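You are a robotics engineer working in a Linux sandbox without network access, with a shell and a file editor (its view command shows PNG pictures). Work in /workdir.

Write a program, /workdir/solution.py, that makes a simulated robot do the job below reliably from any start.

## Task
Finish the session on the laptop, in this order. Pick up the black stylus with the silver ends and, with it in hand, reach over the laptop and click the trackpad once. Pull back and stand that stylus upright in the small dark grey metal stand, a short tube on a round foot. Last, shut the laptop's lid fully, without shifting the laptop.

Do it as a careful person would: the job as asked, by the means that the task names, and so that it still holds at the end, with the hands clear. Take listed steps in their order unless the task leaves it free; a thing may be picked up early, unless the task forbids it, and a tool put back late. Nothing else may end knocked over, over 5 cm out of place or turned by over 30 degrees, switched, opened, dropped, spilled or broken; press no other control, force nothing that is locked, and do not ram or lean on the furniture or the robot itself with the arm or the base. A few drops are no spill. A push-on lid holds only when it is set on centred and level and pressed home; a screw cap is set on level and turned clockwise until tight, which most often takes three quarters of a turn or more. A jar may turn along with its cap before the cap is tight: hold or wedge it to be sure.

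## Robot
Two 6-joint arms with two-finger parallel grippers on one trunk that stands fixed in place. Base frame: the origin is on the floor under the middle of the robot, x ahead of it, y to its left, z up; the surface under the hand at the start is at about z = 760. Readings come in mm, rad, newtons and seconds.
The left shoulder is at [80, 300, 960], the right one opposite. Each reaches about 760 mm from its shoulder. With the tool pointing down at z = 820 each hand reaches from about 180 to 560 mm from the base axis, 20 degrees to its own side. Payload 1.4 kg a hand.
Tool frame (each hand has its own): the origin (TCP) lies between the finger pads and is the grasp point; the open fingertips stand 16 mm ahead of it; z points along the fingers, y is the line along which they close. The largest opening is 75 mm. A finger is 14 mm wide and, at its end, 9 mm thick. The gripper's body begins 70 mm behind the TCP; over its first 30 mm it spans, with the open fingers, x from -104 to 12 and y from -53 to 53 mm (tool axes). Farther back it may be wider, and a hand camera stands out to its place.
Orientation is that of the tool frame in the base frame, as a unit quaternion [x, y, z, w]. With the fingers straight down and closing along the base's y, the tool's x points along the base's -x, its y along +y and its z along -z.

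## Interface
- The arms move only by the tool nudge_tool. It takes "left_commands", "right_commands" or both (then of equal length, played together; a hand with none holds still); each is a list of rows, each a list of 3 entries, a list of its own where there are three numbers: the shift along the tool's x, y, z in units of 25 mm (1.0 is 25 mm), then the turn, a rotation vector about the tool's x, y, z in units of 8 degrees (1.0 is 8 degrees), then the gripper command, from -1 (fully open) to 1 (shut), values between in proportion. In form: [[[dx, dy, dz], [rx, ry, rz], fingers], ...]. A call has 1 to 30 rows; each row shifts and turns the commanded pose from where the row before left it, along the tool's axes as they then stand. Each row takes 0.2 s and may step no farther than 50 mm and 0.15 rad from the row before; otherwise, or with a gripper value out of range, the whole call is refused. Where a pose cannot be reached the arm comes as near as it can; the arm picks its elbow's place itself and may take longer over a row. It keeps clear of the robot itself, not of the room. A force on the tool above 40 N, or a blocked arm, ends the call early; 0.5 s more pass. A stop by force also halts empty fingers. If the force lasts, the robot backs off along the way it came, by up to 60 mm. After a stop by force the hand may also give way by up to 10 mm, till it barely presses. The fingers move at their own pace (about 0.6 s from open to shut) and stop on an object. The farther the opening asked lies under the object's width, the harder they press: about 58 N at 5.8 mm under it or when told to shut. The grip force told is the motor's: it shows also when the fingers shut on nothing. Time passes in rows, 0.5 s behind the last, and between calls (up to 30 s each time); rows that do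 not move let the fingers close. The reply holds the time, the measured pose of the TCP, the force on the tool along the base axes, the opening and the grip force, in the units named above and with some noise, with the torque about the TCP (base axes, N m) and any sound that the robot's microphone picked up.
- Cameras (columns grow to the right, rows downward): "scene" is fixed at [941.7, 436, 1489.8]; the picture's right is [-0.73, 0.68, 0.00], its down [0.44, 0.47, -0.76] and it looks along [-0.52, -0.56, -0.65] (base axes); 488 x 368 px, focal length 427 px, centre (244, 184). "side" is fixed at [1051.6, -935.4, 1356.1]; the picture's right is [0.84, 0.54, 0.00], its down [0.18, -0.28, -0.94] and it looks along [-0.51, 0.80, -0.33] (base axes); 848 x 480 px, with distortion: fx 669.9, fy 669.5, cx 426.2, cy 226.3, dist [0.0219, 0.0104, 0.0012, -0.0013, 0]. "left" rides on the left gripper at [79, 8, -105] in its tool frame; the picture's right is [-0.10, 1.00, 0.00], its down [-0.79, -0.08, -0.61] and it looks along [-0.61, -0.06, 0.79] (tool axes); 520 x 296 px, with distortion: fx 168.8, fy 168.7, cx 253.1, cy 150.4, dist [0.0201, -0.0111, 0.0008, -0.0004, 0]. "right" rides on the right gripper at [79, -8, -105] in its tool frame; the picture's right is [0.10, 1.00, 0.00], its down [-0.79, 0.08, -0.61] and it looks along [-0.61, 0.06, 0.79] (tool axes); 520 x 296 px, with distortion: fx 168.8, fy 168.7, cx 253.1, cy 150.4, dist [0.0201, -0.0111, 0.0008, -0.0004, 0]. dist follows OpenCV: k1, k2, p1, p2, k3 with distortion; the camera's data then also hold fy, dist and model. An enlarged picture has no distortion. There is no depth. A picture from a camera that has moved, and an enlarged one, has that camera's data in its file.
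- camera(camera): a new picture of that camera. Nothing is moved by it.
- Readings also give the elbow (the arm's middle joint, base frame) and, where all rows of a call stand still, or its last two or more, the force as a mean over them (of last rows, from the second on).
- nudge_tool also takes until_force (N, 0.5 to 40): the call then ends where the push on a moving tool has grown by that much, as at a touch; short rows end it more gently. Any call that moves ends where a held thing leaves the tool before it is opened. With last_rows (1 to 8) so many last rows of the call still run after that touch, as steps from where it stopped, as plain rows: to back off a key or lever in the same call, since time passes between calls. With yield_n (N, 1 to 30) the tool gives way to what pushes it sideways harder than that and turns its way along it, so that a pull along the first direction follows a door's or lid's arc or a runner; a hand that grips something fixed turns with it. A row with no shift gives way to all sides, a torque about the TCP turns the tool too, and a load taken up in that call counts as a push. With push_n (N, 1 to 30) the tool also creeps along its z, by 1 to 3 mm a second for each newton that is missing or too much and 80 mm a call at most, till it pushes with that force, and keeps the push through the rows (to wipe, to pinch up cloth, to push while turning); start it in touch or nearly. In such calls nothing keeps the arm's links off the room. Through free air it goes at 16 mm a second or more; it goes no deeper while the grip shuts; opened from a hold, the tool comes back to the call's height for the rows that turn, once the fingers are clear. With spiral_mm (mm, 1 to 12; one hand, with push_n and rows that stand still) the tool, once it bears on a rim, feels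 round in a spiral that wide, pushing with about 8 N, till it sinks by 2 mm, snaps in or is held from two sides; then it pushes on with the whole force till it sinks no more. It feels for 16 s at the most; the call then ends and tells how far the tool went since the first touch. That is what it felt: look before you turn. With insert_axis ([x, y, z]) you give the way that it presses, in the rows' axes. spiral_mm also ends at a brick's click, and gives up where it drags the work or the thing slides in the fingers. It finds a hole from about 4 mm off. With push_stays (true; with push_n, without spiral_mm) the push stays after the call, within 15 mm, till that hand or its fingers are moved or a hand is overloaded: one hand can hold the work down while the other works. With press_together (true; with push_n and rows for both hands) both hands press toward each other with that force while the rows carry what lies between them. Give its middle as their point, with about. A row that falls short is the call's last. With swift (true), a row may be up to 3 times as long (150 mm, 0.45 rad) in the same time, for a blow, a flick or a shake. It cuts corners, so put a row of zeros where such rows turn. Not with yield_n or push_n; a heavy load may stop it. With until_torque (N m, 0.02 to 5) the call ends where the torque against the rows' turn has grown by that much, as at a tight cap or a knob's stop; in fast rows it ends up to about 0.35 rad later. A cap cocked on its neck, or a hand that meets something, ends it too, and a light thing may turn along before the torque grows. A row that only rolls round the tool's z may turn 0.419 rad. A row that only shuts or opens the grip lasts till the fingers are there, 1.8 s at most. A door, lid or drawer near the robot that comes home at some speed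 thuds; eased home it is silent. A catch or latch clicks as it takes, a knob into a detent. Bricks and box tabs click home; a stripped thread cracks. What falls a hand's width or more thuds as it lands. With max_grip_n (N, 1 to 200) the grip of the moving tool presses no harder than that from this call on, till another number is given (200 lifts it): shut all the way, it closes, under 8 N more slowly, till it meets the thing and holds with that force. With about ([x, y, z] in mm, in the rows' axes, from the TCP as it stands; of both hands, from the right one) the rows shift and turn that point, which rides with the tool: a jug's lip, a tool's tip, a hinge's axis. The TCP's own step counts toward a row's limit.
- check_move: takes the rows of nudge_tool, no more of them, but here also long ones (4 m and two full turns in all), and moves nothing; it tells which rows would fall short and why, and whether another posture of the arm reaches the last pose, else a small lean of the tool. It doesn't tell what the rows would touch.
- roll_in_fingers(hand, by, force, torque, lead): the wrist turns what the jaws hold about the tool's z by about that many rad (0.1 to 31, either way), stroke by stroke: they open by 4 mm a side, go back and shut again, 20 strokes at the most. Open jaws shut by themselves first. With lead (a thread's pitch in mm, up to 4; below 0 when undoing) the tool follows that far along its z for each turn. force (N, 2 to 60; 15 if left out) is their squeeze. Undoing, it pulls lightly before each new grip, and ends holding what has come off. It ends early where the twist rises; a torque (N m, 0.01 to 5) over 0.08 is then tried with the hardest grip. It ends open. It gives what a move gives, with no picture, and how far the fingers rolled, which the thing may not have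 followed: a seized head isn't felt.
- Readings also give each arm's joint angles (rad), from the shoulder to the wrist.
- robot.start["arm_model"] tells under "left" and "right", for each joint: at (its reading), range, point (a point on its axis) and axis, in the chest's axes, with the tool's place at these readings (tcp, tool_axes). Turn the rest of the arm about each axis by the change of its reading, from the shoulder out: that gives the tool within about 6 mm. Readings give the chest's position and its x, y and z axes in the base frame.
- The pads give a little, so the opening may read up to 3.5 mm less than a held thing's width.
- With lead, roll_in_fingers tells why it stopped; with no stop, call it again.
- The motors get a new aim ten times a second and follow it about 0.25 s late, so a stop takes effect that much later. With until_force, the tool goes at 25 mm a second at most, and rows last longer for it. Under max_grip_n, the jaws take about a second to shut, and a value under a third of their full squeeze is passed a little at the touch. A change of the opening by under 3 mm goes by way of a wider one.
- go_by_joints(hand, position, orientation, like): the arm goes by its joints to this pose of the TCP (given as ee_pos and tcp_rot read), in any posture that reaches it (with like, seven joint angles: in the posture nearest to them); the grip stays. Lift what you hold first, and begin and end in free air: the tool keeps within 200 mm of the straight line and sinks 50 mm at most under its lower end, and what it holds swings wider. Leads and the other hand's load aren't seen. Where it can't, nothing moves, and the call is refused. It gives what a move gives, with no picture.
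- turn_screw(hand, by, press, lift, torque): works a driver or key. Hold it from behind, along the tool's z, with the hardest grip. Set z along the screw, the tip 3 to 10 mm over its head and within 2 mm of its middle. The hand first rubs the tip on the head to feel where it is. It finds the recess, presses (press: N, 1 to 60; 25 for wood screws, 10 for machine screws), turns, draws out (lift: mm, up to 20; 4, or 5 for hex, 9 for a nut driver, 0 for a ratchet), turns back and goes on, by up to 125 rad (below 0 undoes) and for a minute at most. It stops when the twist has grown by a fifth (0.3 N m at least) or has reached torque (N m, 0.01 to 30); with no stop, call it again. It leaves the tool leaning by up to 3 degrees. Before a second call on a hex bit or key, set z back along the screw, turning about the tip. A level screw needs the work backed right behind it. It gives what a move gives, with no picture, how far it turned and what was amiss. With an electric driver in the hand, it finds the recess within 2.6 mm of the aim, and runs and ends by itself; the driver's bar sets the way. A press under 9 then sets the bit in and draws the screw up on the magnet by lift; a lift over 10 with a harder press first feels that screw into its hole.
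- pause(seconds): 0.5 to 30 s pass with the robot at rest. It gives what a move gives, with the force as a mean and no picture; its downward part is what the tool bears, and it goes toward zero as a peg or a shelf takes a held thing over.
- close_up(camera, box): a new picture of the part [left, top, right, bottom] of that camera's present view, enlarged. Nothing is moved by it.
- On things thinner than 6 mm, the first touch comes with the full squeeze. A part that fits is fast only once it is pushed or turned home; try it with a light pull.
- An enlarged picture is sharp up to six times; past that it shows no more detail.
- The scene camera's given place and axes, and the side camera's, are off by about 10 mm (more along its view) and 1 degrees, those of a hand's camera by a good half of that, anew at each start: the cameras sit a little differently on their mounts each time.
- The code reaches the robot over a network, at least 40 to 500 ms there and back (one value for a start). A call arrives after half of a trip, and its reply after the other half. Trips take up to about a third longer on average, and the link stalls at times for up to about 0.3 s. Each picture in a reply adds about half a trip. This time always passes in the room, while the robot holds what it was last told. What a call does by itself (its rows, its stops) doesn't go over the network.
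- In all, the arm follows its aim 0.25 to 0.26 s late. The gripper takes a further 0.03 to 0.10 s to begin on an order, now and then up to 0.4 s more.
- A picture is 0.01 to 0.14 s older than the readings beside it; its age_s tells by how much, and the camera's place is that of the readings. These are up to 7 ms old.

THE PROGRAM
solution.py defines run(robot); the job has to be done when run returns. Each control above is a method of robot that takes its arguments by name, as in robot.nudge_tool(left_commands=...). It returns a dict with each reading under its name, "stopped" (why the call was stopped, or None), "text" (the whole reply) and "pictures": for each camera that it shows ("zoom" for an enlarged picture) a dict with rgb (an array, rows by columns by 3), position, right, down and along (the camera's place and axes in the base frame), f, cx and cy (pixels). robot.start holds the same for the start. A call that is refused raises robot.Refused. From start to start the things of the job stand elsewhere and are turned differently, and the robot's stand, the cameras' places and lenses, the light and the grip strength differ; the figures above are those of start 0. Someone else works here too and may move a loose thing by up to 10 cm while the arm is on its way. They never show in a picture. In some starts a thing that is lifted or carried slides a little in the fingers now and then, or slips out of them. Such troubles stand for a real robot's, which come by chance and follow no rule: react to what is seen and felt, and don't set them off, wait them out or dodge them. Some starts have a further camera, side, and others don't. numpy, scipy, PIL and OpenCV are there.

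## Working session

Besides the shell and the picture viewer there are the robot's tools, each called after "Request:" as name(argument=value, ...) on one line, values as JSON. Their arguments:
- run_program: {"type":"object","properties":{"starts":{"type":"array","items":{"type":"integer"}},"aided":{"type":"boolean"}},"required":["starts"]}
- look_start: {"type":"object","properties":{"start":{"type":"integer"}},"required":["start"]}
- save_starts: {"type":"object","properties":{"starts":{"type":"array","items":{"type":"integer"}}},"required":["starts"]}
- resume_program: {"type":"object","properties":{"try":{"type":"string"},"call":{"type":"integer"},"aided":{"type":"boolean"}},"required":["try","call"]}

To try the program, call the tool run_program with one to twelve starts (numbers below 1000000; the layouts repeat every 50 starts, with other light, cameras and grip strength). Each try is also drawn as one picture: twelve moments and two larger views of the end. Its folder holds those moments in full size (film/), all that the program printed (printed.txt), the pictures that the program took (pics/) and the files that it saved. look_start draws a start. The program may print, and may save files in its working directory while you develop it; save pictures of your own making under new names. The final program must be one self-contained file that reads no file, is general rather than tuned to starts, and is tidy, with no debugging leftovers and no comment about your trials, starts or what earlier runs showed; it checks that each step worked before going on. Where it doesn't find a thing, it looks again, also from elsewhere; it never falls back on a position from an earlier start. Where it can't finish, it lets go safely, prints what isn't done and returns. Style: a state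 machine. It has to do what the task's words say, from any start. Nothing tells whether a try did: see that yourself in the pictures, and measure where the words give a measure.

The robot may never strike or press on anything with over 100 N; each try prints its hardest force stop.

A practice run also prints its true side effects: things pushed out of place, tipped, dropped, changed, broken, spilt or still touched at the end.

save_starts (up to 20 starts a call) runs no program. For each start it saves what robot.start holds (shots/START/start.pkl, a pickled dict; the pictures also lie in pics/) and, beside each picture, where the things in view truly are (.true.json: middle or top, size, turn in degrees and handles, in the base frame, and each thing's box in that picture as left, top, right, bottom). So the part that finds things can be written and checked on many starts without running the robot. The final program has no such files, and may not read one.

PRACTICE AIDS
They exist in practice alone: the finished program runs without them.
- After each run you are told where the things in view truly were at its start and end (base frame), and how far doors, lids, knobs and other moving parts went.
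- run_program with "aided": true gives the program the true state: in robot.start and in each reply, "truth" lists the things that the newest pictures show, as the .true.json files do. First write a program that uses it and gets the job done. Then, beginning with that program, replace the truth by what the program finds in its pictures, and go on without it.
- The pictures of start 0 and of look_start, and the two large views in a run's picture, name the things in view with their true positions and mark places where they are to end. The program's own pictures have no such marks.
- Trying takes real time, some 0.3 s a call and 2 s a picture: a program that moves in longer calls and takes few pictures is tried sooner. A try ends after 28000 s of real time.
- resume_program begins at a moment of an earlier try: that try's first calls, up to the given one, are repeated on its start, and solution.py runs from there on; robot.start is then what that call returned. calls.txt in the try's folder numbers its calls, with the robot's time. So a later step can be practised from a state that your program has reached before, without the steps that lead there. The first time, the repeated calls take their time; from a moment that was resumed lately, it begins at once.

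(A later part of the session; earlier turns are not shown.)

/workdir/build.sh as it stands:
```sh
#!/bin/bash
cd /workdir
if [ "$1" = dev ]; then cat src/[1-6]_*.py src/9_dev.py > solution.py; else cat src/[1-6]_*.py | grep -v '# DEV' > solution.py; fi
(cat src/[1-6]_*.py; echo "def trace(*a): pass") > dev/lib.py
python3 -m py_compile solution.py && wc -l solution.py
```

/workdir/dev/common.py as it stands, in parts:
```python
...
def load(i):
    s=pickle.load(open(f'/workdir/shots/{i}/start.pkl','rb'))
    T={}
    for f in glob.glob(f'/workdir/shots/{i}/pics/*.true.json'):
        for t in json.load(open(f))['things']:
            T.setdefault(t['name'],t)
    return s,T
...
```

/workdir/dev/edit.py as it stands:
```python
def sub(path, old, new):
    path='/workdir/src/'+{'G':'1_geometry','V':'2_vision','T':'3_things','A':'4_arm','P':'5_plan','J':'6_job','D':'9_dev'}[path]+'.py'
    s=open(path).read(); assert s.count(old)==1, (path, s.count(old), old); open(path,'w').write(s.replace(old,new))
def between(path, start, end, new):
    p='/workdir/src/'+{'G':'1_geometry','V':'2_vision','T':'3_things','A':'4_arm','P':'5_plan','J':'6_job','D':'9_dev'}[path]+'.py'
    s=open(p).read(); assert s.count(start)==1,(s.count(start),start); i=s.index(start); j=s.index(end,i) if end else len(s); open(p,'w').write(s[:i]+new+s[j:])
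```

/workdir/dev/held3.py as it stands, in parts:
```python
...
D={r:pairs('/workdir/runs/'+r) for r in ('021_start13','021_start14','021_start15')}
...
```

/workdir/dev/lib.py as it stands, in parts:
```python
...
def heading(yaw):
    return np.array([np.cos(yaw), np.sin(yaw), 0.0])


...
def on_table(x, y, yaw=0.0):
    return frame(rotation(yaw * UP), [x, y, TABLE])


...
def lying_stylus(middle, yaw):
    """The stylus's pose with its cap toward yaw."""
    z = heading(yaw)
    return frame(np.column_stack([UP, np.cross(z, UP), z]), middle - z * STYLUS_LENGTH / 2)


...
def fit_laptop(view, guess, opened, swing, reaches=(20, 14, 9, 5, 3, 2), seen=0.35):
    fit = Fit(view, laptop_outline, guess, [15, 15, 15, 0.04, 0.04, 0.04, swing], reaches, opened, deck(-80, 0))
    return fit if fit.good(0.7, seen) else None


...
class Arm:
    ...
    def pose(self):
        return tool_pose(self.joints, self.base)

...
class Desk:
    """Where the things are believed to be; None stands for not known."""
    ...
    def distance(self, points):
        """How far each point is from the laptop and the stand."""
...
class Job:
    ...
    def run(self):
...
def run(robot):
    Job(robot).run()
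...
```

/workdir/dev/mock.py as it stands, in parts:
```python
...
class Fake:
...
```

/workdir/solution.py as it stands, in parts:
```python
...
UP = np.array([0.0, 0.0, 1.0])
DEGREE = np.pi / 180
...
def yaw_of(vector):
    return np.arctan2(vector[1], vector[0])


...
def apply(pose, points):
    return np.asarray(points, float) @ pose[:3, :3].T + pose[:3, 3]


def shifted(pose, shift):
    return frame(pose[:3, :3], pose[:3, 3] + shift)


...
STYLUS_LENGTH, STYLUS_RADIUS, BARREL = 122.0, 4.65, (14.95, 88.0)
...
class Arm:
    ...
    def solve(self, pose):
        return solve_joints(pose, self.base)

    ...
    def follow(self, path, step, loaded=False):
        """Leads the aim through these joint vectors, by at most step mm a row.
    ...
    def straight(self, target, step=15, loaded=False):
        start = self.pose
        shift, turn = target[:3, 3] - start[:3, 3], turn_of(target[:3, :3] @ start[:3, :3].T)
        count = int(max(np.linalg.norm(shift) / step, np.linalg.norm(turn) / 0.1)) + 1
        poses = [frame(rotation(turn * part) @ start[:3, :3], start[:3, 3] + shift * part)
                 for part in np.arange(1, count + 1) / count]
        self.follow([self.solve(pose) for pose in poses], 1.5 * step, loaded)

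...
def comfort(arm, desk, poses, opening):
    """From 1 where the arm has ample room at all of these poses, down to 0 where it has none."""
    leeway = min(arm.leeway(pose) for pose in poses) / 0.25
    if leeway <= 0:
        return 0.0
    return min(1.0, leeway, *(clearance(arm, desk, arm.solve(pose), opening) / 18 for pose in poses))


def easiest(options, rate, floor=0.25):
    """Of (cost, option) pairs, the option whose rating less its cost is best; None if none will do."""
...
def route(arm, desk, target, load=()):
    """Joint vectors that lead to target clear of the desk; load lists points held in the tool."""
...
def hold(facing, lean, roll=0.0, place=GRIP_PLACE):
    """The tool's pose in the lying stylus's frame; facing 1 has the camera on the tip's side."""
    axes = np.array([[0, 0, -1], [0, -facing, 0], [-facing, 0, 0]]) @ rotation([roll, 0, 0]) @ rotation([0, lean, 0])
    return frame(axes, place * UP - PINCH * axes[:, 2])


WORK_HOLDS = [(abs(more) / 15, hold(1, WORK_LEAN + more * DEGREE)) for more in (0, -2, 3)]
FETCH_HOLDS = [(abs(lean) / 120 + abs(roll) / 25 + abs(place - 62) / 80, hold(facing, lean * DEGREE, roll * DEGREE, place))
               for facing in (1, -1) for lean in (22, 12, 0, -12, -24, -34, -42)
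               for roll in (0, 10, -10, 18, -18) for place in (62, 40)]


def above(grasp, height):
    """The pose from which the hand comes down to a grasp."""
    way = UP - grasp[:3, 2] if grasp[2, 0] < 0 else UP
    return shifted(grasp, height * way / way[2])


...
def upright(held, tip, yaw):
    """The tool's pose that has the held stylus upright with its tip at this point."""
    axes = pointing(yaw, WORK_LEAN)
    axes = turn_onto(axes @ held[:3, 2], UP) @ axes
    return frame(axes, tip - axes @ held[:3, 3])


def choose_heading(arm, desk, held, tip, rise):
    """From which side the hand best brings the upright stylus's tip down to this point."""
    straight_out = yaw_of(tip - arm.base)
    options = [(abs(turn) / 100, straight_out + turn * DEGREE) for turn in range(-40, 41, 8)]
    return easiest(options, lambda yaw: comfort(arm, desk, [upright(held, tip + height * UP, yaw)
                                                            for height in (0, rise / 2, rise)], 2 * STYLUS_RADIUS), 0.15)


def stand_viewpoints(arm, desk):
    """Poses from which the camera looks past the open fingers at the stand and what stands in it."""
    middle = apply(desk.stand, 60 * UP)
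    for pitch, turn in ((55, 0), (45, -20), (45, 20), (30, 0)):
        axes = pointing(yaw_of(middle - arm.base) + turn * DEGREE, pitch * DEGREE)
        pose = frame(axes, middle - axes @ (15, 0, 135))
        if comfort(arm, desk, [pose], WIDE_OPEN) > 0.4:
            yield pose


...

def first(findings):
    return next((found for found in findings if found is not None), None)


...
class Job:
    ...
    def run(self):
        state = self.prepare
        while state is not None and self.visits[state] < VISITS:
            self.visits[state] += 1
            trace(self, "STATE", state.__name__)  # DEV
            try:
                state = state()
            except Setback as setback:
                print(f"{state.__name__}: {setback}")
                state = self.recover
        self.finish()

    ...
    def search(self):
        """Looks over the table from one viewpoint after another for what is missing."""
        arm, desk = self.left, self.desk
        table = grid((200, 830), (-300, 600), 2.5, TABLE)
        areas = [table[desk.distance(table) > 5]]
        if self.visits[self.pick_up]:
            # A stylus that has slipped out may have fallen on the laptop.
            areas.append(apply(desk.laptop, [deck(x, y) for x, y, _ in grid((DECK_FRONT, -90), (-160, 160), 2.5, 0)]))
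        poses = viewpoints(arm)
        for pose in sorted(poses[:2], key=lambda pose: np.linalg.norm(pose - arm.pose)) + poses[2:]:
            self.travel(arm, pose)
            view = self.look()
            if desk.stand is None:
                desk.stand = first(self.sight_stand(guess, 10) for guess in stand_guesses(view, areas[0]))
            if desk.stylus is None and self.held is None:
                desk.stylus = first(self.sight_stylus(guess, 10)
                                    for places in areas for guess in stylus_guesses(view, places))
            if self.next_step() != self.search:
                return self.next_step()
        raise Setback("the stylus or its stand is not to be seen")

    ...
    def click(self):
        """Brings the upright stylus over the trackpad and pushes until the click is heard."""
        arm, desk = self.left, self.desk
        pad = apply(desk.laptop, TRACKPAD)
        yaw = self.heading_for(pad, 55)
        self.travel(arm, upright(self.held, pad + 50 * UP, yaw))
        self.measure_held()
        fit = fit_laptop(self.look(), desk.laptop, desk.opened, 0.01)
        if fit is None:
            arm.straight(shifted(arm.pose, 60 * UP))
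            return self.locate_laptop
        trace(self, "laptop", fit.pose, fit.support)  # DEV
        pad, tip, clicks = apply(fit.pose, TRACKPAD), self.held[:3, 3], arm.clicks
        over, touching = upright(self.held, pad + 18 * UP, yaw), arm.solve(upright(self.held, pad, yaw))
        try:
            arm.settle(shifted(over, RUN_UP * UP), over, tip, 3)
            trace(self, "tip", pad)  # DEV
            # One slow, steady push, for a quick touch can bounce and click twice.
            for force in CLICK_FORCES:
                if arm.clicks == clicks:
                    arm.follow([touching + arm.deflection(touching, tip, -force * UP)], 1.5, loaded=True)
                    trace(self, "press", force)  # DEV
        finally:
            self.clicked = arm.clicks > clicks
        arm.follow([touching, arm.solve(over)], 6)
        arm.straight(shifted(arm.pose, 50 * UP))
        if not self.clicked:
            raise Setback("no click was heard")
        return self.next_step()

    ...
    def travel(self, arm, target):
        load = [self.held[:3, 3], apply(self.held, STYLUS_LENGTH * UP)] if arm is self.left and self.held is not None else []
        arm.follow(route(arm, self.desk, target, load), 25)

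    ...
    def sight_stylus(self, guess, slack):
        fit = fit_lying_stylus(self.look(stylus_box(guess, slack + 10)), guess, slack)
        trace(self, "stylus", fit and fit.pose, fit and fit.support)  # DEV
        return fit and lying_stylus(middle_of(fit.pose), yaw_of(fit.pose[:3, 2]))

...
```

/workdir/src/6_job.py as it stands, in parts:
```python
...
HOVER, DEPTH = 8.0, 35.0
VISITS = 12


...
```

View /workdir/out/a.png

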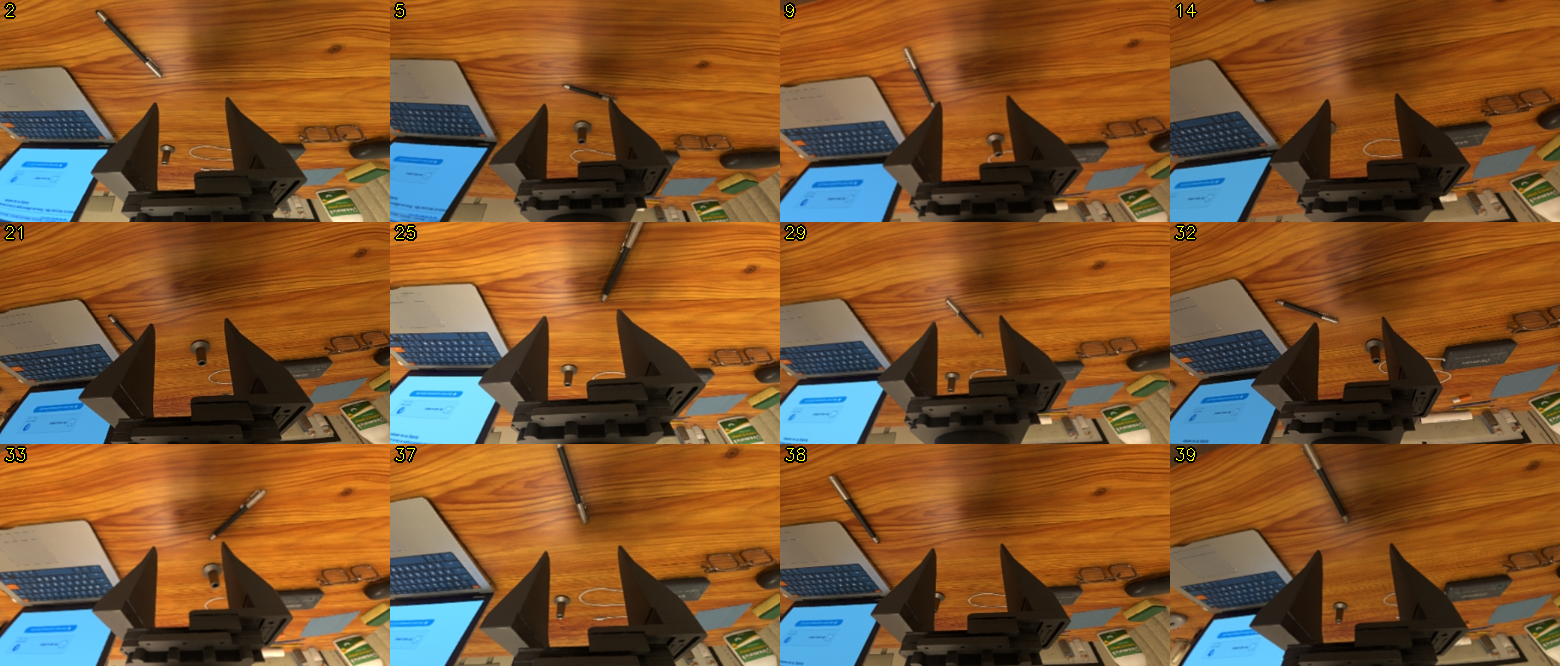

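```bash
cd /workdir; ./build.sh dev; cd dev; cat mock.py; python3 - <<'E'
import glob,json,numpy as np,pickle
rows=[]
for i in range(40):
    T={}
    for f in glob.glob(f'/workdir/shots/{i}/pics/*.true.json'):
        d=json.load(open(f)); d=d if isinstance(d,list) else d.get('things',d.get('truth',[]))
        for t in d: T.setdefault(t['name'],{}).update(t)
    p=np.array(T['laptop lid']['pivot'][:2]);s=np.array(T['stylus']['centre'][:2]);k=np.array(T['stylus stand'].get('top',T['stylus stand'].get('centre'))[:2])
    u=np.array([np.cos(np.radians(T['stylus']['yaw'])),np.sin(np.radians(T['stylus']['yaw']))]);t=np.clip((k-s)@u,-61,61)
    rows.append([*(s-p),*(k-p),np.linalg.norm(k-s-t*u),(s-p)[1]-61*abs(u[1])-163.6])
r=np.array(rows);print(r.min(0),r.max(0));print(np.sort(r[:,4])[:6],np.sort(r[:,5])[:6],np.sort(r[:,3])[:6])
E
```

```text
1523 solution.py
"""dry run for syntax/name errors only: kinematic robot, stale pictures"""
import sys,runpy,os
from common import *
from lib import frame,rotation,Rotation,camera_pose,inverse
class Fake:
    class Refused(Exception):pass
    def __init__(s,i):
        s.start,_=load(i);s.start['truth']=json.load(open(f'/workdir/shots/{i}/pics/000_scene.true.json'))['things'];s.r=dict(s.start)
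        s.m={k:inverse(s.T(k))@camera_pose(s.start['pictures'][k]) for k in('left','right')}
    def T(s,side): return frame(Rotation.from_quat(s.r[side+'_tcp_rot']).as_matrix(),s.r[side+'_ee_pos'])
    def nudge_tool(s,**k):
        r=dict(s.r)
        for side in('left','right'):
            T=s.T(side);rows=k.get(side+'_commands',[]);assert len(rows)<=30
            for d,w,g in rows:
                d=np.array(d)*25;w=np.radians(np.array(w)*8);assert np.linalg.norm(d)<=50 and np.linalg.norm(w)<=.15 and abs(g)<=1
                T=T@frame(rotation(w),d);r[side+'_opening']=max(7.6,(1-g)*37.5)
            r[side+'_ee_pos']=T[:3,3].tolist();r[side+'_tcp_rot']=Rotation.from_matrix(T[:3,:3]).as_quat().tolist()
        r['text']='heard: click';s.r=r;return r
    def pause(s,seconds):return s.r
    def pic(s,c):
        if c in('scene','side'):return s.start['pictures'][c]
        P=s.T(c)@s.m[c];return dict(s.start['pictures'][c],position=P[:3,3],right=P[:3,0],down=P[:3,1],along=P[:3,2])
    def camera(s,camera):return dict(text='',stopped=None,pictures={camera:s.pic(camera)})
    def close_up(s,camera,box):return dict(text='',stopped=None,pictures={'zoom':s.pic(camera)})
if __name__=='__main__':
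    os.chdir('/tmp');import importlib.util as U
    sp=U.spec_from_file_location('sol','/workdir/solution.py');M=U.module_from_spec(sp);sp.loader.exec_module(M)
    i=int(sys.argv[1]);_,T=load(i)
    lap=M.on_table(*T['laptop lid']['pivot'][:2]);sd=T['stylus stand'];stand=M.on_table(*sd.get('top',sd.get('centre'))[:2])
    sty=M.lying_stylus(np.array([*T['stylus']['centre'][:2],764.75]),T['stylus']['yaw']*M.DEGREE)
    # run the real code, then replace its findings
    F=M.Fit.__init__
    def init(s,views,outline,pose,spread,reaches,angle=0.,pivot=np.zeros(3),also=()):
        F(s,views,outline,pose,spread,reaches[:1],angle,pivot,also);s.pose,s.extra,s.support,s.seen=pose,angle,1.,1.
    M.Fit.__init__=init
    def wrap(name,res):
        f=getattr(M,name);setattr(M,name,lambda *a,**k:(f(*a,**k),res(*a,**k))[1])
    wrap('slide_onto',lambda v,o,p,*a,**k:p);wrap('stylus_guesses',lambda *a:[sty]);wrap('stand_guesses',lambda *a:[stand])
    wrap('find_laptop',lambda v:M.fit_laptop(v,lap,M.LID_OPEN,.1))
    wrap('stylus_marks',lambda *a:[1,1,1,1]);M.run(Fake(i))
[-289.          199.         -150.          176.           60.47313932
   19.61203825] [-25.        430.        106.        412.        300.2692104 221.7874242]
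[60.47313932 63.99865915 68.68161718 89.81200784 99.14950755 99.97577844] [19.61203825 21.52074181 30.64276437 33.4785246  37.2711307  38.02376374] [176. 183. 201. 201. 212. 225.]
```

```bash
cd /workdir/dev; cat > monte.py <<'E'
"""planner stress test on random layouts; vision stubbed"""
import io,contextlib,sys,collections
from mock import *
import lib as M
from multiprocessing import Pool
class FF:
    def __init__(s,view,outline,pose,spread,reaches,extra=0.,pivot=0,also=()): s.pose,s.extra,s.support,s.seen=pose,extra,1.,1.
    def good(s,*a): return True
class V:
    def __init__(s,p,pose=None): s.pose=pose;s.size=np.array([520,296]);s.eye=pose[:3,3]
    def hide(s,p): pass
    def project(s,p): return np.full((len(p),2),100.)
M.Fit=FF;M.View=V;M.slide_onto=lambda v,o,p,*a,**k:p;M.stylus_marks=lambda *a:[1,1,1,1];M.stands_in=lambda *a:True
def layout(seed):
    g=np.random.default_rng(seed)
    while True:
        p=np.array([g.choice([560,610,660]),g.choice([-150,-100,-50])]);s=p+[g.uniform(-295,-20),g.uniform(195,435)];k=p+[g.uniform(-155,110),g.uniform(172,415)];yaw=g.uniform(-np.pi,np.pi)
        u=M.heading(yaw)[:2];t=np.clip((k-s)@u,-61,61)
        if np.linalg.norm(k-s-t*u)>58 and (s-p)[1]-61*abs(u[1])>163.6+18 and (k[1]-p[1]>200 or k[0]-p[0]>70) and k[0]>s[0]-30 and 270<s[0]<645 and k[0]>450 and k[0]<760 and s[1]>90: return p,s,yaw,k
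def one(seed):
    p,s,yaw,k=layout(seed);lap=M.on_table(*p);sty=M.lying_stylus(np.array([*s,764.65]),yaw);stand=M.on_table(*k)
    M.stylus_guesses=lambda *a:[sty];M.stand_guesses=lambda *a:[stand];M.find_laptop=lambda v:M.fit_laptop(v,lap,M.LID_OPEN,.1)
    o=io.StringIO()
    with contextlib.redirect_stdout(o): M.run(Fake(7))
    return seed,list(dict.fromkeys(o.getvalue().strip().split('\n')))
if __name__=='__main__':
    with Pool(2) as P: R=P.map(one,range(int(sys.argv[1]),int(sys.argv[2])),4)
    bad=[(s,l) for s,l in R if l!=['Done.']];print(len(bad),'of',len(R),'with setbacks;',sum(l[-1]!='Done.' for s,l in R),'not done')
    for s,l in bad[:int(sys.argv[3]) if len(sys.argv)>3 else 25]:
        p,st,yaw,k=layout(s);print(s,p,'stylus',st.round(),round(np.degrees(yaw)),'stand',k.round(),' | '.join(x[:48] for x in l)[:150])
E
time python3 monte.py 0 200
```

```text
0 of 200 with setbacks; 0 not done
real	1m41.602s
user	3m15.799s
sys	0m1.337s
```

```bash
cd /workdir/dev; cat > monte2.py <<'E'
import monte,sys
from monte import *
base=monte.layout
def layout(seed):
    p,s,yaw,k=base(seed);g=np.random.default_rng(seed+99999)
    while True:
        d=M.heading(g.uniform(0,7))[:2]*g.uniform(40,100);s2,k2=(s+d,k) if seed%3 else (s,k+d)
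        u=M.heading(yaw)[:2];t=np.clip((k2-s2)@u,-61,61);D=M.Desk();D.laptop=M.on_table(*p)
        pts=np.array([[*(s2+a*u),765] for a in(-61,0,61)])
        if np.linalg.norm(k2-s2-t*u)>38 and D.distance(pts).min()>12 and D.distance(np.array([[*k2,765]]))[0]>34 and pts[:,0].min()>245: return p,s2,yaw,k2
monte.layout=layout
if __name__=='__main__':
    with Pool(2) as P: R=P.map(one,range(int(sys.argv[1]),int(sys.argv[2])),4)
    bad=[(s,l) for s,l in R if l!=['Done.']];print(len(bad),'of',len(R),'with setbacks;',sum(l[-1]!='Done.' for s,l in R),'not done')
    for s,l in bad[:25]:
        p,st,yaw,k=layout(s);print(s,p,'stylus',st.round(),round(np.degrees(yaw)),'stand',k.round(),' | '.join(x[:48] for x in l)[:150])
E
time python3 monte2.py 0 240
```

```text
Still running in the background as job /tmp/bash_jobs.1000/adcad0a224f4 (pid 6739).
```

```bash
ps aux --sort=-%cpu | head -5 | cut -c1-150; cat /tmp/bash_jobs.1000/adcad0a224f4/stdout /tmp/bash_jobs.1000/adcad0a224f4/stderr | tail
```

```text
USER       PID %CPU %MEM    VSZ   RSS TTY      STAT START   TIME COMMAND
root      4494  0.3  0.0      0     0 ?        I    09:46   0:20 [kdamond.0]
```

```bash
kill -- -$(cat /tmp/bash_jobs.1000/adcad0a224f4/pid); cd /workdir/dev; python3 - <<'E'
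s=open('monte.py').read()
s=s.replace('''    with contextlib.redirect_stdout(o): M.run(Fake(7))
''','''    import signal,traceback,time
    def alarm(*a): raise TimeoutError
    signal.signal(signal.SIGALRM,alarm);signal.alarm(12)
    try:
        with contextlib.redirect_stdout(o): M.run(Fake(7))
    except TimeoutError: o.write('TIMEOUT '+' '.join(f.name for f in traceback.extract_tb(sys.exc_info()[2])[3:7]))
    signal.alarm(0)
''');open('monte.py','w').write(s)
E
time timeout 500 python3 monte2.py 0 200
```

```text
real	8m20.019s
user	0m0.913s
sys	0m0.144s
```

```bash
pkill -f monte2.py; cd /workdir/dev; sed -i 's/    while True:\n        d=M/XX/; s/and pts\[:,0\].min()>245: return/and (seed%3==0 or s2[0]>265): return/' monte2.py; python3 - <<'E'
s=open('monte2.py').read()
s=s.replace("    while True:\n","    for _ in range(200):\n").replace("monte.layout=layout","    return p,s,yaw,k\nmonte.layout=layout");open('monte2.py','w').write(s)
E
time timeout 500 python3 monte2.py 0 240
```

```text
3 of 240 with setbacks; 3 not done
78 [ 660 -100] stylus [617. 219.] 25 stand [781. 111.] stow: the stylus cannot be brought there as it i | Not done: the stylus is not in its stand; the li
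153 [660 -50] stylus [515. 172.] 162 stand [799. 144.] stow: the stylus cannot be brought there as it i | Not done: the stylus is not in its stand; the li
174 [ 610 -150] stylus [460. 146.] -126 stand [702. -16.] stow: the stylus cannot be brought there as it i | Not done: the stylus is not in its stand; the li
real	2m6.191s
user	4m6.463s
sys	0m0.983s
```

```bash
cd /workdir; for d in runs/02[1-4]_*; do echo -n "$(basename $d):$(awk '/==/{s=$4} /TEXT/{sub(/.*TEXT None/,""); printf "%s=%s,", s, $0}' $d/trace.txt | sed 's/ heard: //g' | cut -c1-70) "; done | tr ' ' '\n' | sed 's/.*start[0-9]*://' | sort | uniq -c | sort -rn | head -8; cd dev; python3 - <<'E'
from edit import *
sub('J','def first(findings):','def first_found(findings):')
sub('J','desk.stand = first(self','desk.stand = first_found(self')
sub('J','''desk.stylus = first(self.sight_stylus(guess, 10)
                                    for places''','''desk.stylus = first_found(self.sight_stylus(guess, 10)
                                          for places''')
sub('J','''        finally:
            self.clicked = arm.clicks > clicks
        arm.follow([touching, arm.solve(over)], 6)
        arm.straight(shifted(arm.pose, 50 * UP))
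''','''            arm.follow([touching, arm.solve(over)], 6)
            arm.straight(shifted(arm.pose, 50 * UP))
        finally:
            self.clicked = arm.clicks > clicks
''')
E
cd ..; ./build.sh; awk 'length>120{print FILENAME":"FNR": "length}' solution.py; python3 -m pyflakes solution.py 2>&1 | head; grep -n "DEV\|trace" solution.py
```

```text
     19 click=click,shut_lid=click,
      7 
      4 the
      2 stopped
      2 row
      2 p11
      2 on
      2 in
1385 solution.py
solution.py:864: 123
solution.py:912: 121
solution.py:1230: 125
python3.13: No module named pyflakes
647:                if all(np.linalg.norm(move[:3, 3]) <= step and np.trace(move[:3, :3]) >= 1 + 2 * np.cos(0.12)
```

```bash
cd /workdir/dev; python3 - <<'E'
from edit import *
between('P','FETCH_HOLDS = [','def above(','''FETCH_HOLDS = [(abs(lean) / 120 + abs(roll) / 25 + abs(place - 62) / 80,
                hold(facing, lean * DEGREE, roll * DEGREE, place))
               for facing in (1, -1) for lean in (22, 12, 0, -12, -24, -34, -42)
               for roll in (0, 10, -10, 18, -18) for place in (62, 40)]


''')
between('P','def choose_heading(','def stand_viewpoints','''def choose_heading(arm, desk, held, tip, rise):
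    """From which side the hand best brings the upright stylus's tip down to this point."""
    def rate(yaw):
        poses = [upright(held, tip + height * UP, yaw) for height in (0, rise / 2, rise)]
        return comfort(arm, desk, poses, 2 * STYLUS_RADIUS)

    straight_out = yaw_of(tip - arm.base)
    return easiest([(abs(turn) / 100, straight_out + turn * DEGREE) for turn in range(-40, 41, 8)], rate, 0.15)


''')
between('J','''        load = [self.held[:3, 3], apply''','''        arm.follow(route(''','''        holding = arm is self.left and self.held is not None
        load = apply(self.held, [0 * UP, STYLUS_LENGTH * UP]) if holding else []
''')
sub('J','''            except Setback as setback:
                print(f"{state.__name__}: {setback}")''','''            except MISHAPS as setback:
                print(f"{state.__name__}: {setback}")''')
sub('J','''            except Setback as setback:
                print(f"finish: {setback}")''','''            except MISHAPS as setback:
                print(f"finish: {setback}")''')
sub('J','''VISITS = 12
''','''# A state is entered at most this often. A measurement that breaks down counts as a setback too.
VISITS, MISHAPS = 12, (Setback, ValueError, cv2.error)
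''')
E
cd ..; ./build.sh; python3 - <<'E'
import ast,re,collections
src=open('/workdir/solution.py').read();t=ast.parse(src)
names=[n.name for n in ast.walk(t) if isinstance(n,(ast.FunctionDef,ast.ClassDef))]+[x.id for n in t.body if isinstance(n,ast.Assign) for x in ast.walk(n.targets[0]) if isinstance(x,ast.Name)]
print([n for n in set(names) if len(re.findall(r'\b'+n+r'\b',src))<2])
for f in ast.walk(t):
    if isinstance(f,ast.FunctionDef):
        st={x.id for x in ast.walk(f) if isinstance(x,ast.Name) and isinstance(x.ctx,ast.Store)}|{a.arg for a in f.args.args};ld={x.id for x in ast.walk(f) if isinstance(x,ast.Name) and isinstance(x.ctx,ast.Load)}
        u=[x for x in st-ld if not x.startswith('_') and x!='self']
        if u: print(f.name,u)
at=collections.Counter(x.attr for x in ast.walk(t) if isinstance(x,ast.Attribute) and isinstance(x.ctx,ast.Load))
print({x.attr for x in ast.walk(t) if isinstance(x,ast.Attribute) and isinstance(x.ctx,ast.Store) and not at[x.attr]})
E
sed -n '/^# -* the job/,/# Moves/p' solution.py
```

```text
1390 solution.py
[]
set()
# ---------------------------------------------------------------- the job

# Left-hand viewpoints over the table as (TCP, yaw, pitch in degrees); the right hand's are mirrored.
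VIEWPOINTS = [((330, 230, 1020), -0.35, 50), ((340, 230, 1000), -0.3, 82), ((400, 360, 1010), -0.3, 66),
              ((300, 110, 1010), -0.1, 66), ((290, 330, 1010), 0.1, 88), ((300, 40, 1030), -0.4, 80)]
CLICK_FORCES, LID_DRAG, LID_PRESS = (0.0, 4.5, 6.5), 1.0, 6.0
HOVER, DEPTH = 8.0, 35.0
# A state is entered at most this often. A measurement that breaks down counts as a setback too.
VISITS, MISHAPS = 12, (Setback, ValueError, cv2.error)


def first_found(findings):
    return next((found for found in findings if found is not None), None)


def viewpoints(arm):
    side = np.sign(arm.base[1])
    return [frame(pointing(side * yaw, pitch * DEGREE), np.array(place) * [1, side, 1])
            for place, yaw, pitch in VIEWPOINTS]


def stylus_box(stylus, margin, last=STYLUS_LENGTH, first=0.0):
    return apply(stylus, corners((-margin, margin), (-margin, margin), (first - margin, last + margin)))


def stand_box(stand, margin):
    reach = (-FOOT_RADIUS - margin, FOOT_RADIUS + margin)
    return apply(stand, corners(reach, reach, (0, STAND_HEIGHT + margin)))


class Job:
    """The state machine. Each state does one step, checks it, and returns the next state."""

    def __init__(self, robot):
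        self.left, self.right = Arm(robot, "left"), Arm(robot, "right")
        self.desk = Desk()
        self.visits = Counter()
        self.held = None  # the stylus's pose in the left tool
        self.fit_for_work = False
        self.setbacks = 0  # since the stylus was last picked up
        self.clicked = self.stowed = self.lid_touched = self.latched = self.shut = False

    def run(self):
        state = self.prepare
        while state is not None and self.visits[state] < VISITS:
            self.visits[state] += 1
            try:
                state = state()
            except MISHAPS as setback:
                print(f"{state.__name__}: {setback}")
                state = self.recover
        self.finish()

    def next_step(self):
        """The state that follows from what is done and what is known."""
        if self.desk.laptop is None:
            return self.locate_laptop
        if self.stowed:
            return self.locate_lid
        if self.desk.stand is None or (self.held is None and self.desk.stylus is None):
            return self.search
        if self.held is None:
            return self.pick_up
        if not self.fit_for_work:
            return self.lay_down
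        return self.stow if self.clicked else self.click

    # States.

    def prepare(self):
        for arm in (self.right, self.left):
            if not arm.calibrate_mount():
                self.travel(arm, rest_pose(arm))
                arm.calibrate_mount()
            arm.fingers(0)
        self.travel(self.right, rest_pose(self.right))
        return self.next_step()

    def locate_laptop(self):
        if not self.survey_laptop(self.left):
            raise Setback("the laptop is not to be seen")
        return self.next_step()

    def search(self):
        """Looks over the table from one viewpoint after another for what is missing."""
        arm, desk = self.left, self.desk
        table = grid((200, 830), (-300, 600), 2.5, TABLE)
        areas = [table[desk.distance(table) > 5]]
        if self.visits[self.pick_up]:
            # A stylus that has slipped out may have fallen on the laptop.
            areas.append(apply(desk.laptop, [deck(x, y) for x, y, _ in grid((DECK_FRONT, -90), (-160, 160), 2.5, 0)]))
        poses = viewpoints(arm)
        for pose in sorted(poses[:2], key=lambda pose: np.linalg.norm(pose - arm.pose)) + poses[2:]:
            self.travel(arm, pose)
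            view = self.look()
            if desk.stand is None:
                desk.stand = first_found(self.sight_stand(guess, 10) for guess in stand_guesses(view, areas[0]))
            if desk.stylus is None and self.held is None:
                desk.stylus = first_found(self.sight_stylus(guess, 10)
                                          for places in areas for guess in stylus_guesses(view, places))
            if self.next_step() != self.search:
                return self.next_step()
        raise Setback("the stylus or its stand is not to be seen")

    def pick_up(self):
        """Takes the stylus for the work if the arm can, else in whatever way it can be fetched."""
        arm, desk = self.left, self.desk
        tool = choose_hold(arm, desk, WORK_HOLDS)
        self.fit_for_work = tool is not None
        if tool is None:
            tool = choose_hold(arm, desk, FETCH_HOLDS)
        if tool is None:
            desk.stylus = None
            raise Setback("the stylus lies out of reach")
        planned = desk.stylus
        for height, opening, slack, move in ((65, 60, 22, self.travel), (28, PICK_OPENING, 10, Arm.straight)):
            arm.fingers(opening)
            move(arm, above(desk.stylus @ tool, height))
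            desk.stylus = self.sight_stylus(desk.stylus, slack)
            if desk.stylus is None:
                raise Setback("the stylus is not where it was")
            if np.abs(stylus_box(desk.stylus, 0) - stylus_box(planned, 0)).max() > 25:
                return self.pick_up
        grasp = desk.stylus @ tool
        self.touch_down(grasp)
        self.held, desk.stylus, self.setbacks = inverse(tool), None, 0
        arm.fingers(0, GENTLE)
        self.check_grip()
        arm.straight(above(grasp, 65))
        self.check_grip()
        if self.fit_for_work:
            self.measure_held()
        return self.next_step()

    def lay_down(self):
        """Lays the stylus where it can be taken up with the hold that the work needs."""
        arm, desk = self.left, self.desk
        tool = inverse(self.held)
        spot = choose_spot(arm, desk, tool)
        if spot is None:
            raise Setback("there is no free spot for the stylus")
        self.travel(arm, above(spot @ tool, 50))
        self.check_grip()
        self.touch_down(spot @ tool)
        self.held, desk.stylus = None, spot
        arm.fingers(PICK_OPENING, GENTLE)
        arm.straight(above(spot @ tool, 70))
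        return self.next_step()

    def click(self):
        """Brings the upright stylus over the trackpad and pushes until the click is heard."""
        arm, desk = self.left, self.desk
        pad = apply(desk.laptop, TRACKPAD)
        yaw = self.heading_for(pad, 55)
        self.travel(arm, upright(self.held, pad + 50 * UP, yaw))
        self.measure_held()
        fit = fit_laptop(self.look(), desk.laptop, desk.opened, 0.01)
        if fit is None:
            arm.straight(shifted(arm.pose, 60 * UP))
            return self.locate_laptop
        pad, tip, clicks = apply(fit.pose, TRACKPAD), self.held[:3, 3], arm.clicks
        over, touching = upright(self.held, pad + 18 * UP, yaw), arm.solve(upright(self.held, pad, yaw))
        try:
            arm.settle(shifted(over, RUN_UP * UP), over, tip, 3)
            # One slow, steady push, for a quick touch can bounce and click twice.
            for force in CLICK_FORCES:
                if arm.clicks == clicks:
                    arm.follow([touching + arm.deflection(touching, tip, -force * UP)], 1.5, loaded=True)
            arm.follow([touching, arm.solve(over)], 6)
            arm.straight(shifted(arm.pose, 50 * UP))
        finally:
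            self.clicked = arm.clicks > clicks
        if not self.clicked:
            raise Setback("no click was heard")
        return self.next_step()

    def stow(self):
        """Brings the tip over the stand's mouth by eye, lowers the stylus in and lets go."""
        yaw = self.approach_stand()
        self.hover(yaw)
        self.lower_in(yaw)
        if not self.sight_mouth(5, support=0.45):
            self.desk.stand = None
            raise Setback("the stand is not seen round the stylus")
        return self.let_go

    def let_go(self):
        arm = self.left
        self.held = None
        arm.fingers(PICK_OPENING)
        arm.straight(shifted(arm.pose, 30 * UP - 60 * heading(yaw_of(arm.pose[:3, 2]))))
        return self.check_standing

    def check_standing(self):
        arm, desk = self.left, self.desk
        desk.stand_top = STAND_FLOOR + STYLUS_LENGTH
        arm.fingers(WIDE_OPEN)
        for pose in stand_viewpoints(arm, desk):
            self.travel(arm, pose)
            if stands_in(self.look(np.vstack([stand_box(desk.stand, 8), stylus_box(desk.stand, 16)])), desk.stand):
                self.stowed = True
                self.travel(arm, rest_pose(arm))
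                return self.next_step()
        self.travel(arm, rest_pose(arm))
        desk.stand, desk.stand_top = None, STAND_HEIGHT
        arm.fingers(0)
        raise Setback("the stylus is not seen standing in the stand")

    def locate_lid(self):
        """Sights the laptop with the right hand. Once the lid may be part way down, it need not be seen open."""
        if not self.survey_laptop(self.right) and not self.lid_touched:
            raise Setback("the laptop is not to be seen")
        return self.shut_lid

    def shut_lid(self):
        """Hooks the fingers over the lid's edge, draws it down along its arc and presses it home."""
        arm, desk, tip = self.right, self.desk, FINGERTIP * UP
        start = hook(arm, desk, desk.opened + 0.03, 60)
        self.travel(arm, shifted(start, 20 * UP - 130 * heading(yaw_of(start[:3, 2]))))
        if not self.lid_touched and not fit_laptop(arm.look(), desk.laptop, desk.opened, 0.02, seen=0.1):
            raise Setback("the laptop is not where it was")
        self.lid_touched = True
        arm.straight(start)
        arm.settle(hook(arm, desk, desk.opened + 0.03, RUN_UP), hook(arm, desk, desk.opened + 0.03), tip, 5, 2)
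        drag, glide = [], []
        for opened in np.linspace(desk.opened, 0, 25):
            pose, closing = hook(arm, desk, opened), -(desk.laptop @ lid_frame(opened))[:3, 2]
            joints = arm.solve(pose)
            if pose[:3, 2] @ closing < 0:
                # The fingers lie flatter than the lid: they bear down on its edge and drag it.
                joints += arm.deflection(joints, tip, LID_DRAG * pose[:3, 0] / max(pose[:3, 0] @ closing, 0.4))
            (drag if pose[:3, 2] @ closing < 0.1 else glide).append(joints)
        arm.follow(drag, 8)
        for part in np.array_split(glide[:-2], 4):
            arm.follow(part, 8)
        clicks = arm.clicks
        arm.follow(glide[-2:] + [joints + arm.deflection(joints, tip, -LID_PRESS * UP)], 3, loaded=True)
        self.latched |= arm.clicks > clicks
        arm.follow([joints], 6)
        arm.straight(shifted(arm.pose, 100 * UP))
        return self.check_lid

    def check_lid(self):
        """The lid counts as shut if it is seen lying flat; where it isn't seen, if its catch was heard."""
        arm, desk = self.right, self.desk
        arm.follow([arm.solve(rest_pose(arm))], 25)
        self.shut = self.latched
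        for pose in viewpoints(arm)[:3]:
            self.travel(arm, pose)
            view = arm.look(apply(desk.laptop, 1.15 * corners(*zip(*DECK_BOX))))
            fit = Fit(view, lid_outline, desk.laptop, [4, 4, 3, 0.006, 0.006, 0.01, 0.1], (16, 10, 6, 4, 3))
            if fit.good(0.7, 0.6):
                self.shut = fit.extra < (5 if self.latched else 1) * DEGREE
                break
        return None if self.shut else self.locate_lid

    def recover(self):
        """Lifts the working hand off whatever it met and sees whether it still holds the stylus.

        A hold with which things go wrong twice is given up for a fresh one.
        """
        arm, desk = self.right if self.stowed else self.left, self.desk
        self.setbacks += 1
        self.fit_for_work &= self.setbacks < 2
        if self.held is not None:
            arm.fingers(0, GENTLE)
        if self.held is not None and not self.gripping():
            if self.clicked and desk.stand is not None and np.hypot(*self.tip_miss(0)[:2]) < 15:
                return self.let_go
            self.held = None
            arm.fingers(PICK_OPENING)
        if arm.pose[2, 3] < TABLE + 200:
            arm.straight(shifted(arm.pose, 70 * UP))
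        return self.next_step()

    def finish(self):
        """Lays down what is still held, takes the hands clear and tells what is left undone."""
        steps = [self.lay_down] if self.held is not None else []
        steps += [lambda arm=arm: self.travel(arm, rest_pose(arm)) for arm in (self.left, self.right)]
        for step in steps:
            try:
                step()
            except MISHAPS as setback:
                print(f"finish: {setback}")
        undone = [text for text, done in (("the trackpad is not clicked", self.clicked),
                                          ("the stylus is not in its stand", self.stowed),
                                          ("the lid is not shut", self.shut)) if not done]
        print("Not done: " + "; ".join(undone) if undone else "Done.")

    # Moves.
```

```bash
cd /workdir; ls; cat build.sh; cat sum.sh; wc -l src/*
```

```text
__pycache__
build.sh
dev
out
pics
runs
shots
solution.py
src
start0
sum.sh
tr.sh
#!/bin/bash
cd /workdir
if [ "$1" = dev ]; then cat src/[1-6]_*.py src/9_dev.py > solution.py; else cat src/[1-6]_*.py | grep -v '# DEV' > solution.py; fi
(cat src/[1-6]_*.py; echo "def trace(*a): pass") > dev/lib.py
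python3 -m py_compile solution.py && wc -l solution.py
#!/bin/bash
# sum.sh RUNPREFIX : one short report per start
for d in /workdir/runs/$1*; do t=$d/trace.txt
echo "$(basename $d): $(grep '==' $t | awk '{printf "%s ", $4}' | sed 's/prepare locate_laptop //; s/let_go check_standing locate_lid shut_lid check_lid/../')"
echo "   pinch/place/lean $(grep ' held' $t | awk '{printf "%.1f/%.0f/%.0f ", $9,$10,$12}') cross $(grep cross $t | awk '{printf "%s(%s) ", $7, $11}')"
echo "   in $(grep ' lag ' $t | tr -d '[]' | awk '{printf "%.1f,%.1f@%.0f%s ", $4,$5,$6,($7>p?"!":""); p=$7}') stand $(grep -E ' (lag|miss) ' $t | sed 's/.* st //' | uniq | tr -d '\n')"
grep TEXT $t | grep -v 'None heard: click$' | cut -c1-150 | head -5
done
   93 src/1_geometry.py
  203 src/2_vision.py
  234 src/3_things.py
  224 src/4_arm.py
  193 src/5_plan.py
  469 src/6_job.py
  112 src/9_dev.py
 1528 total
```

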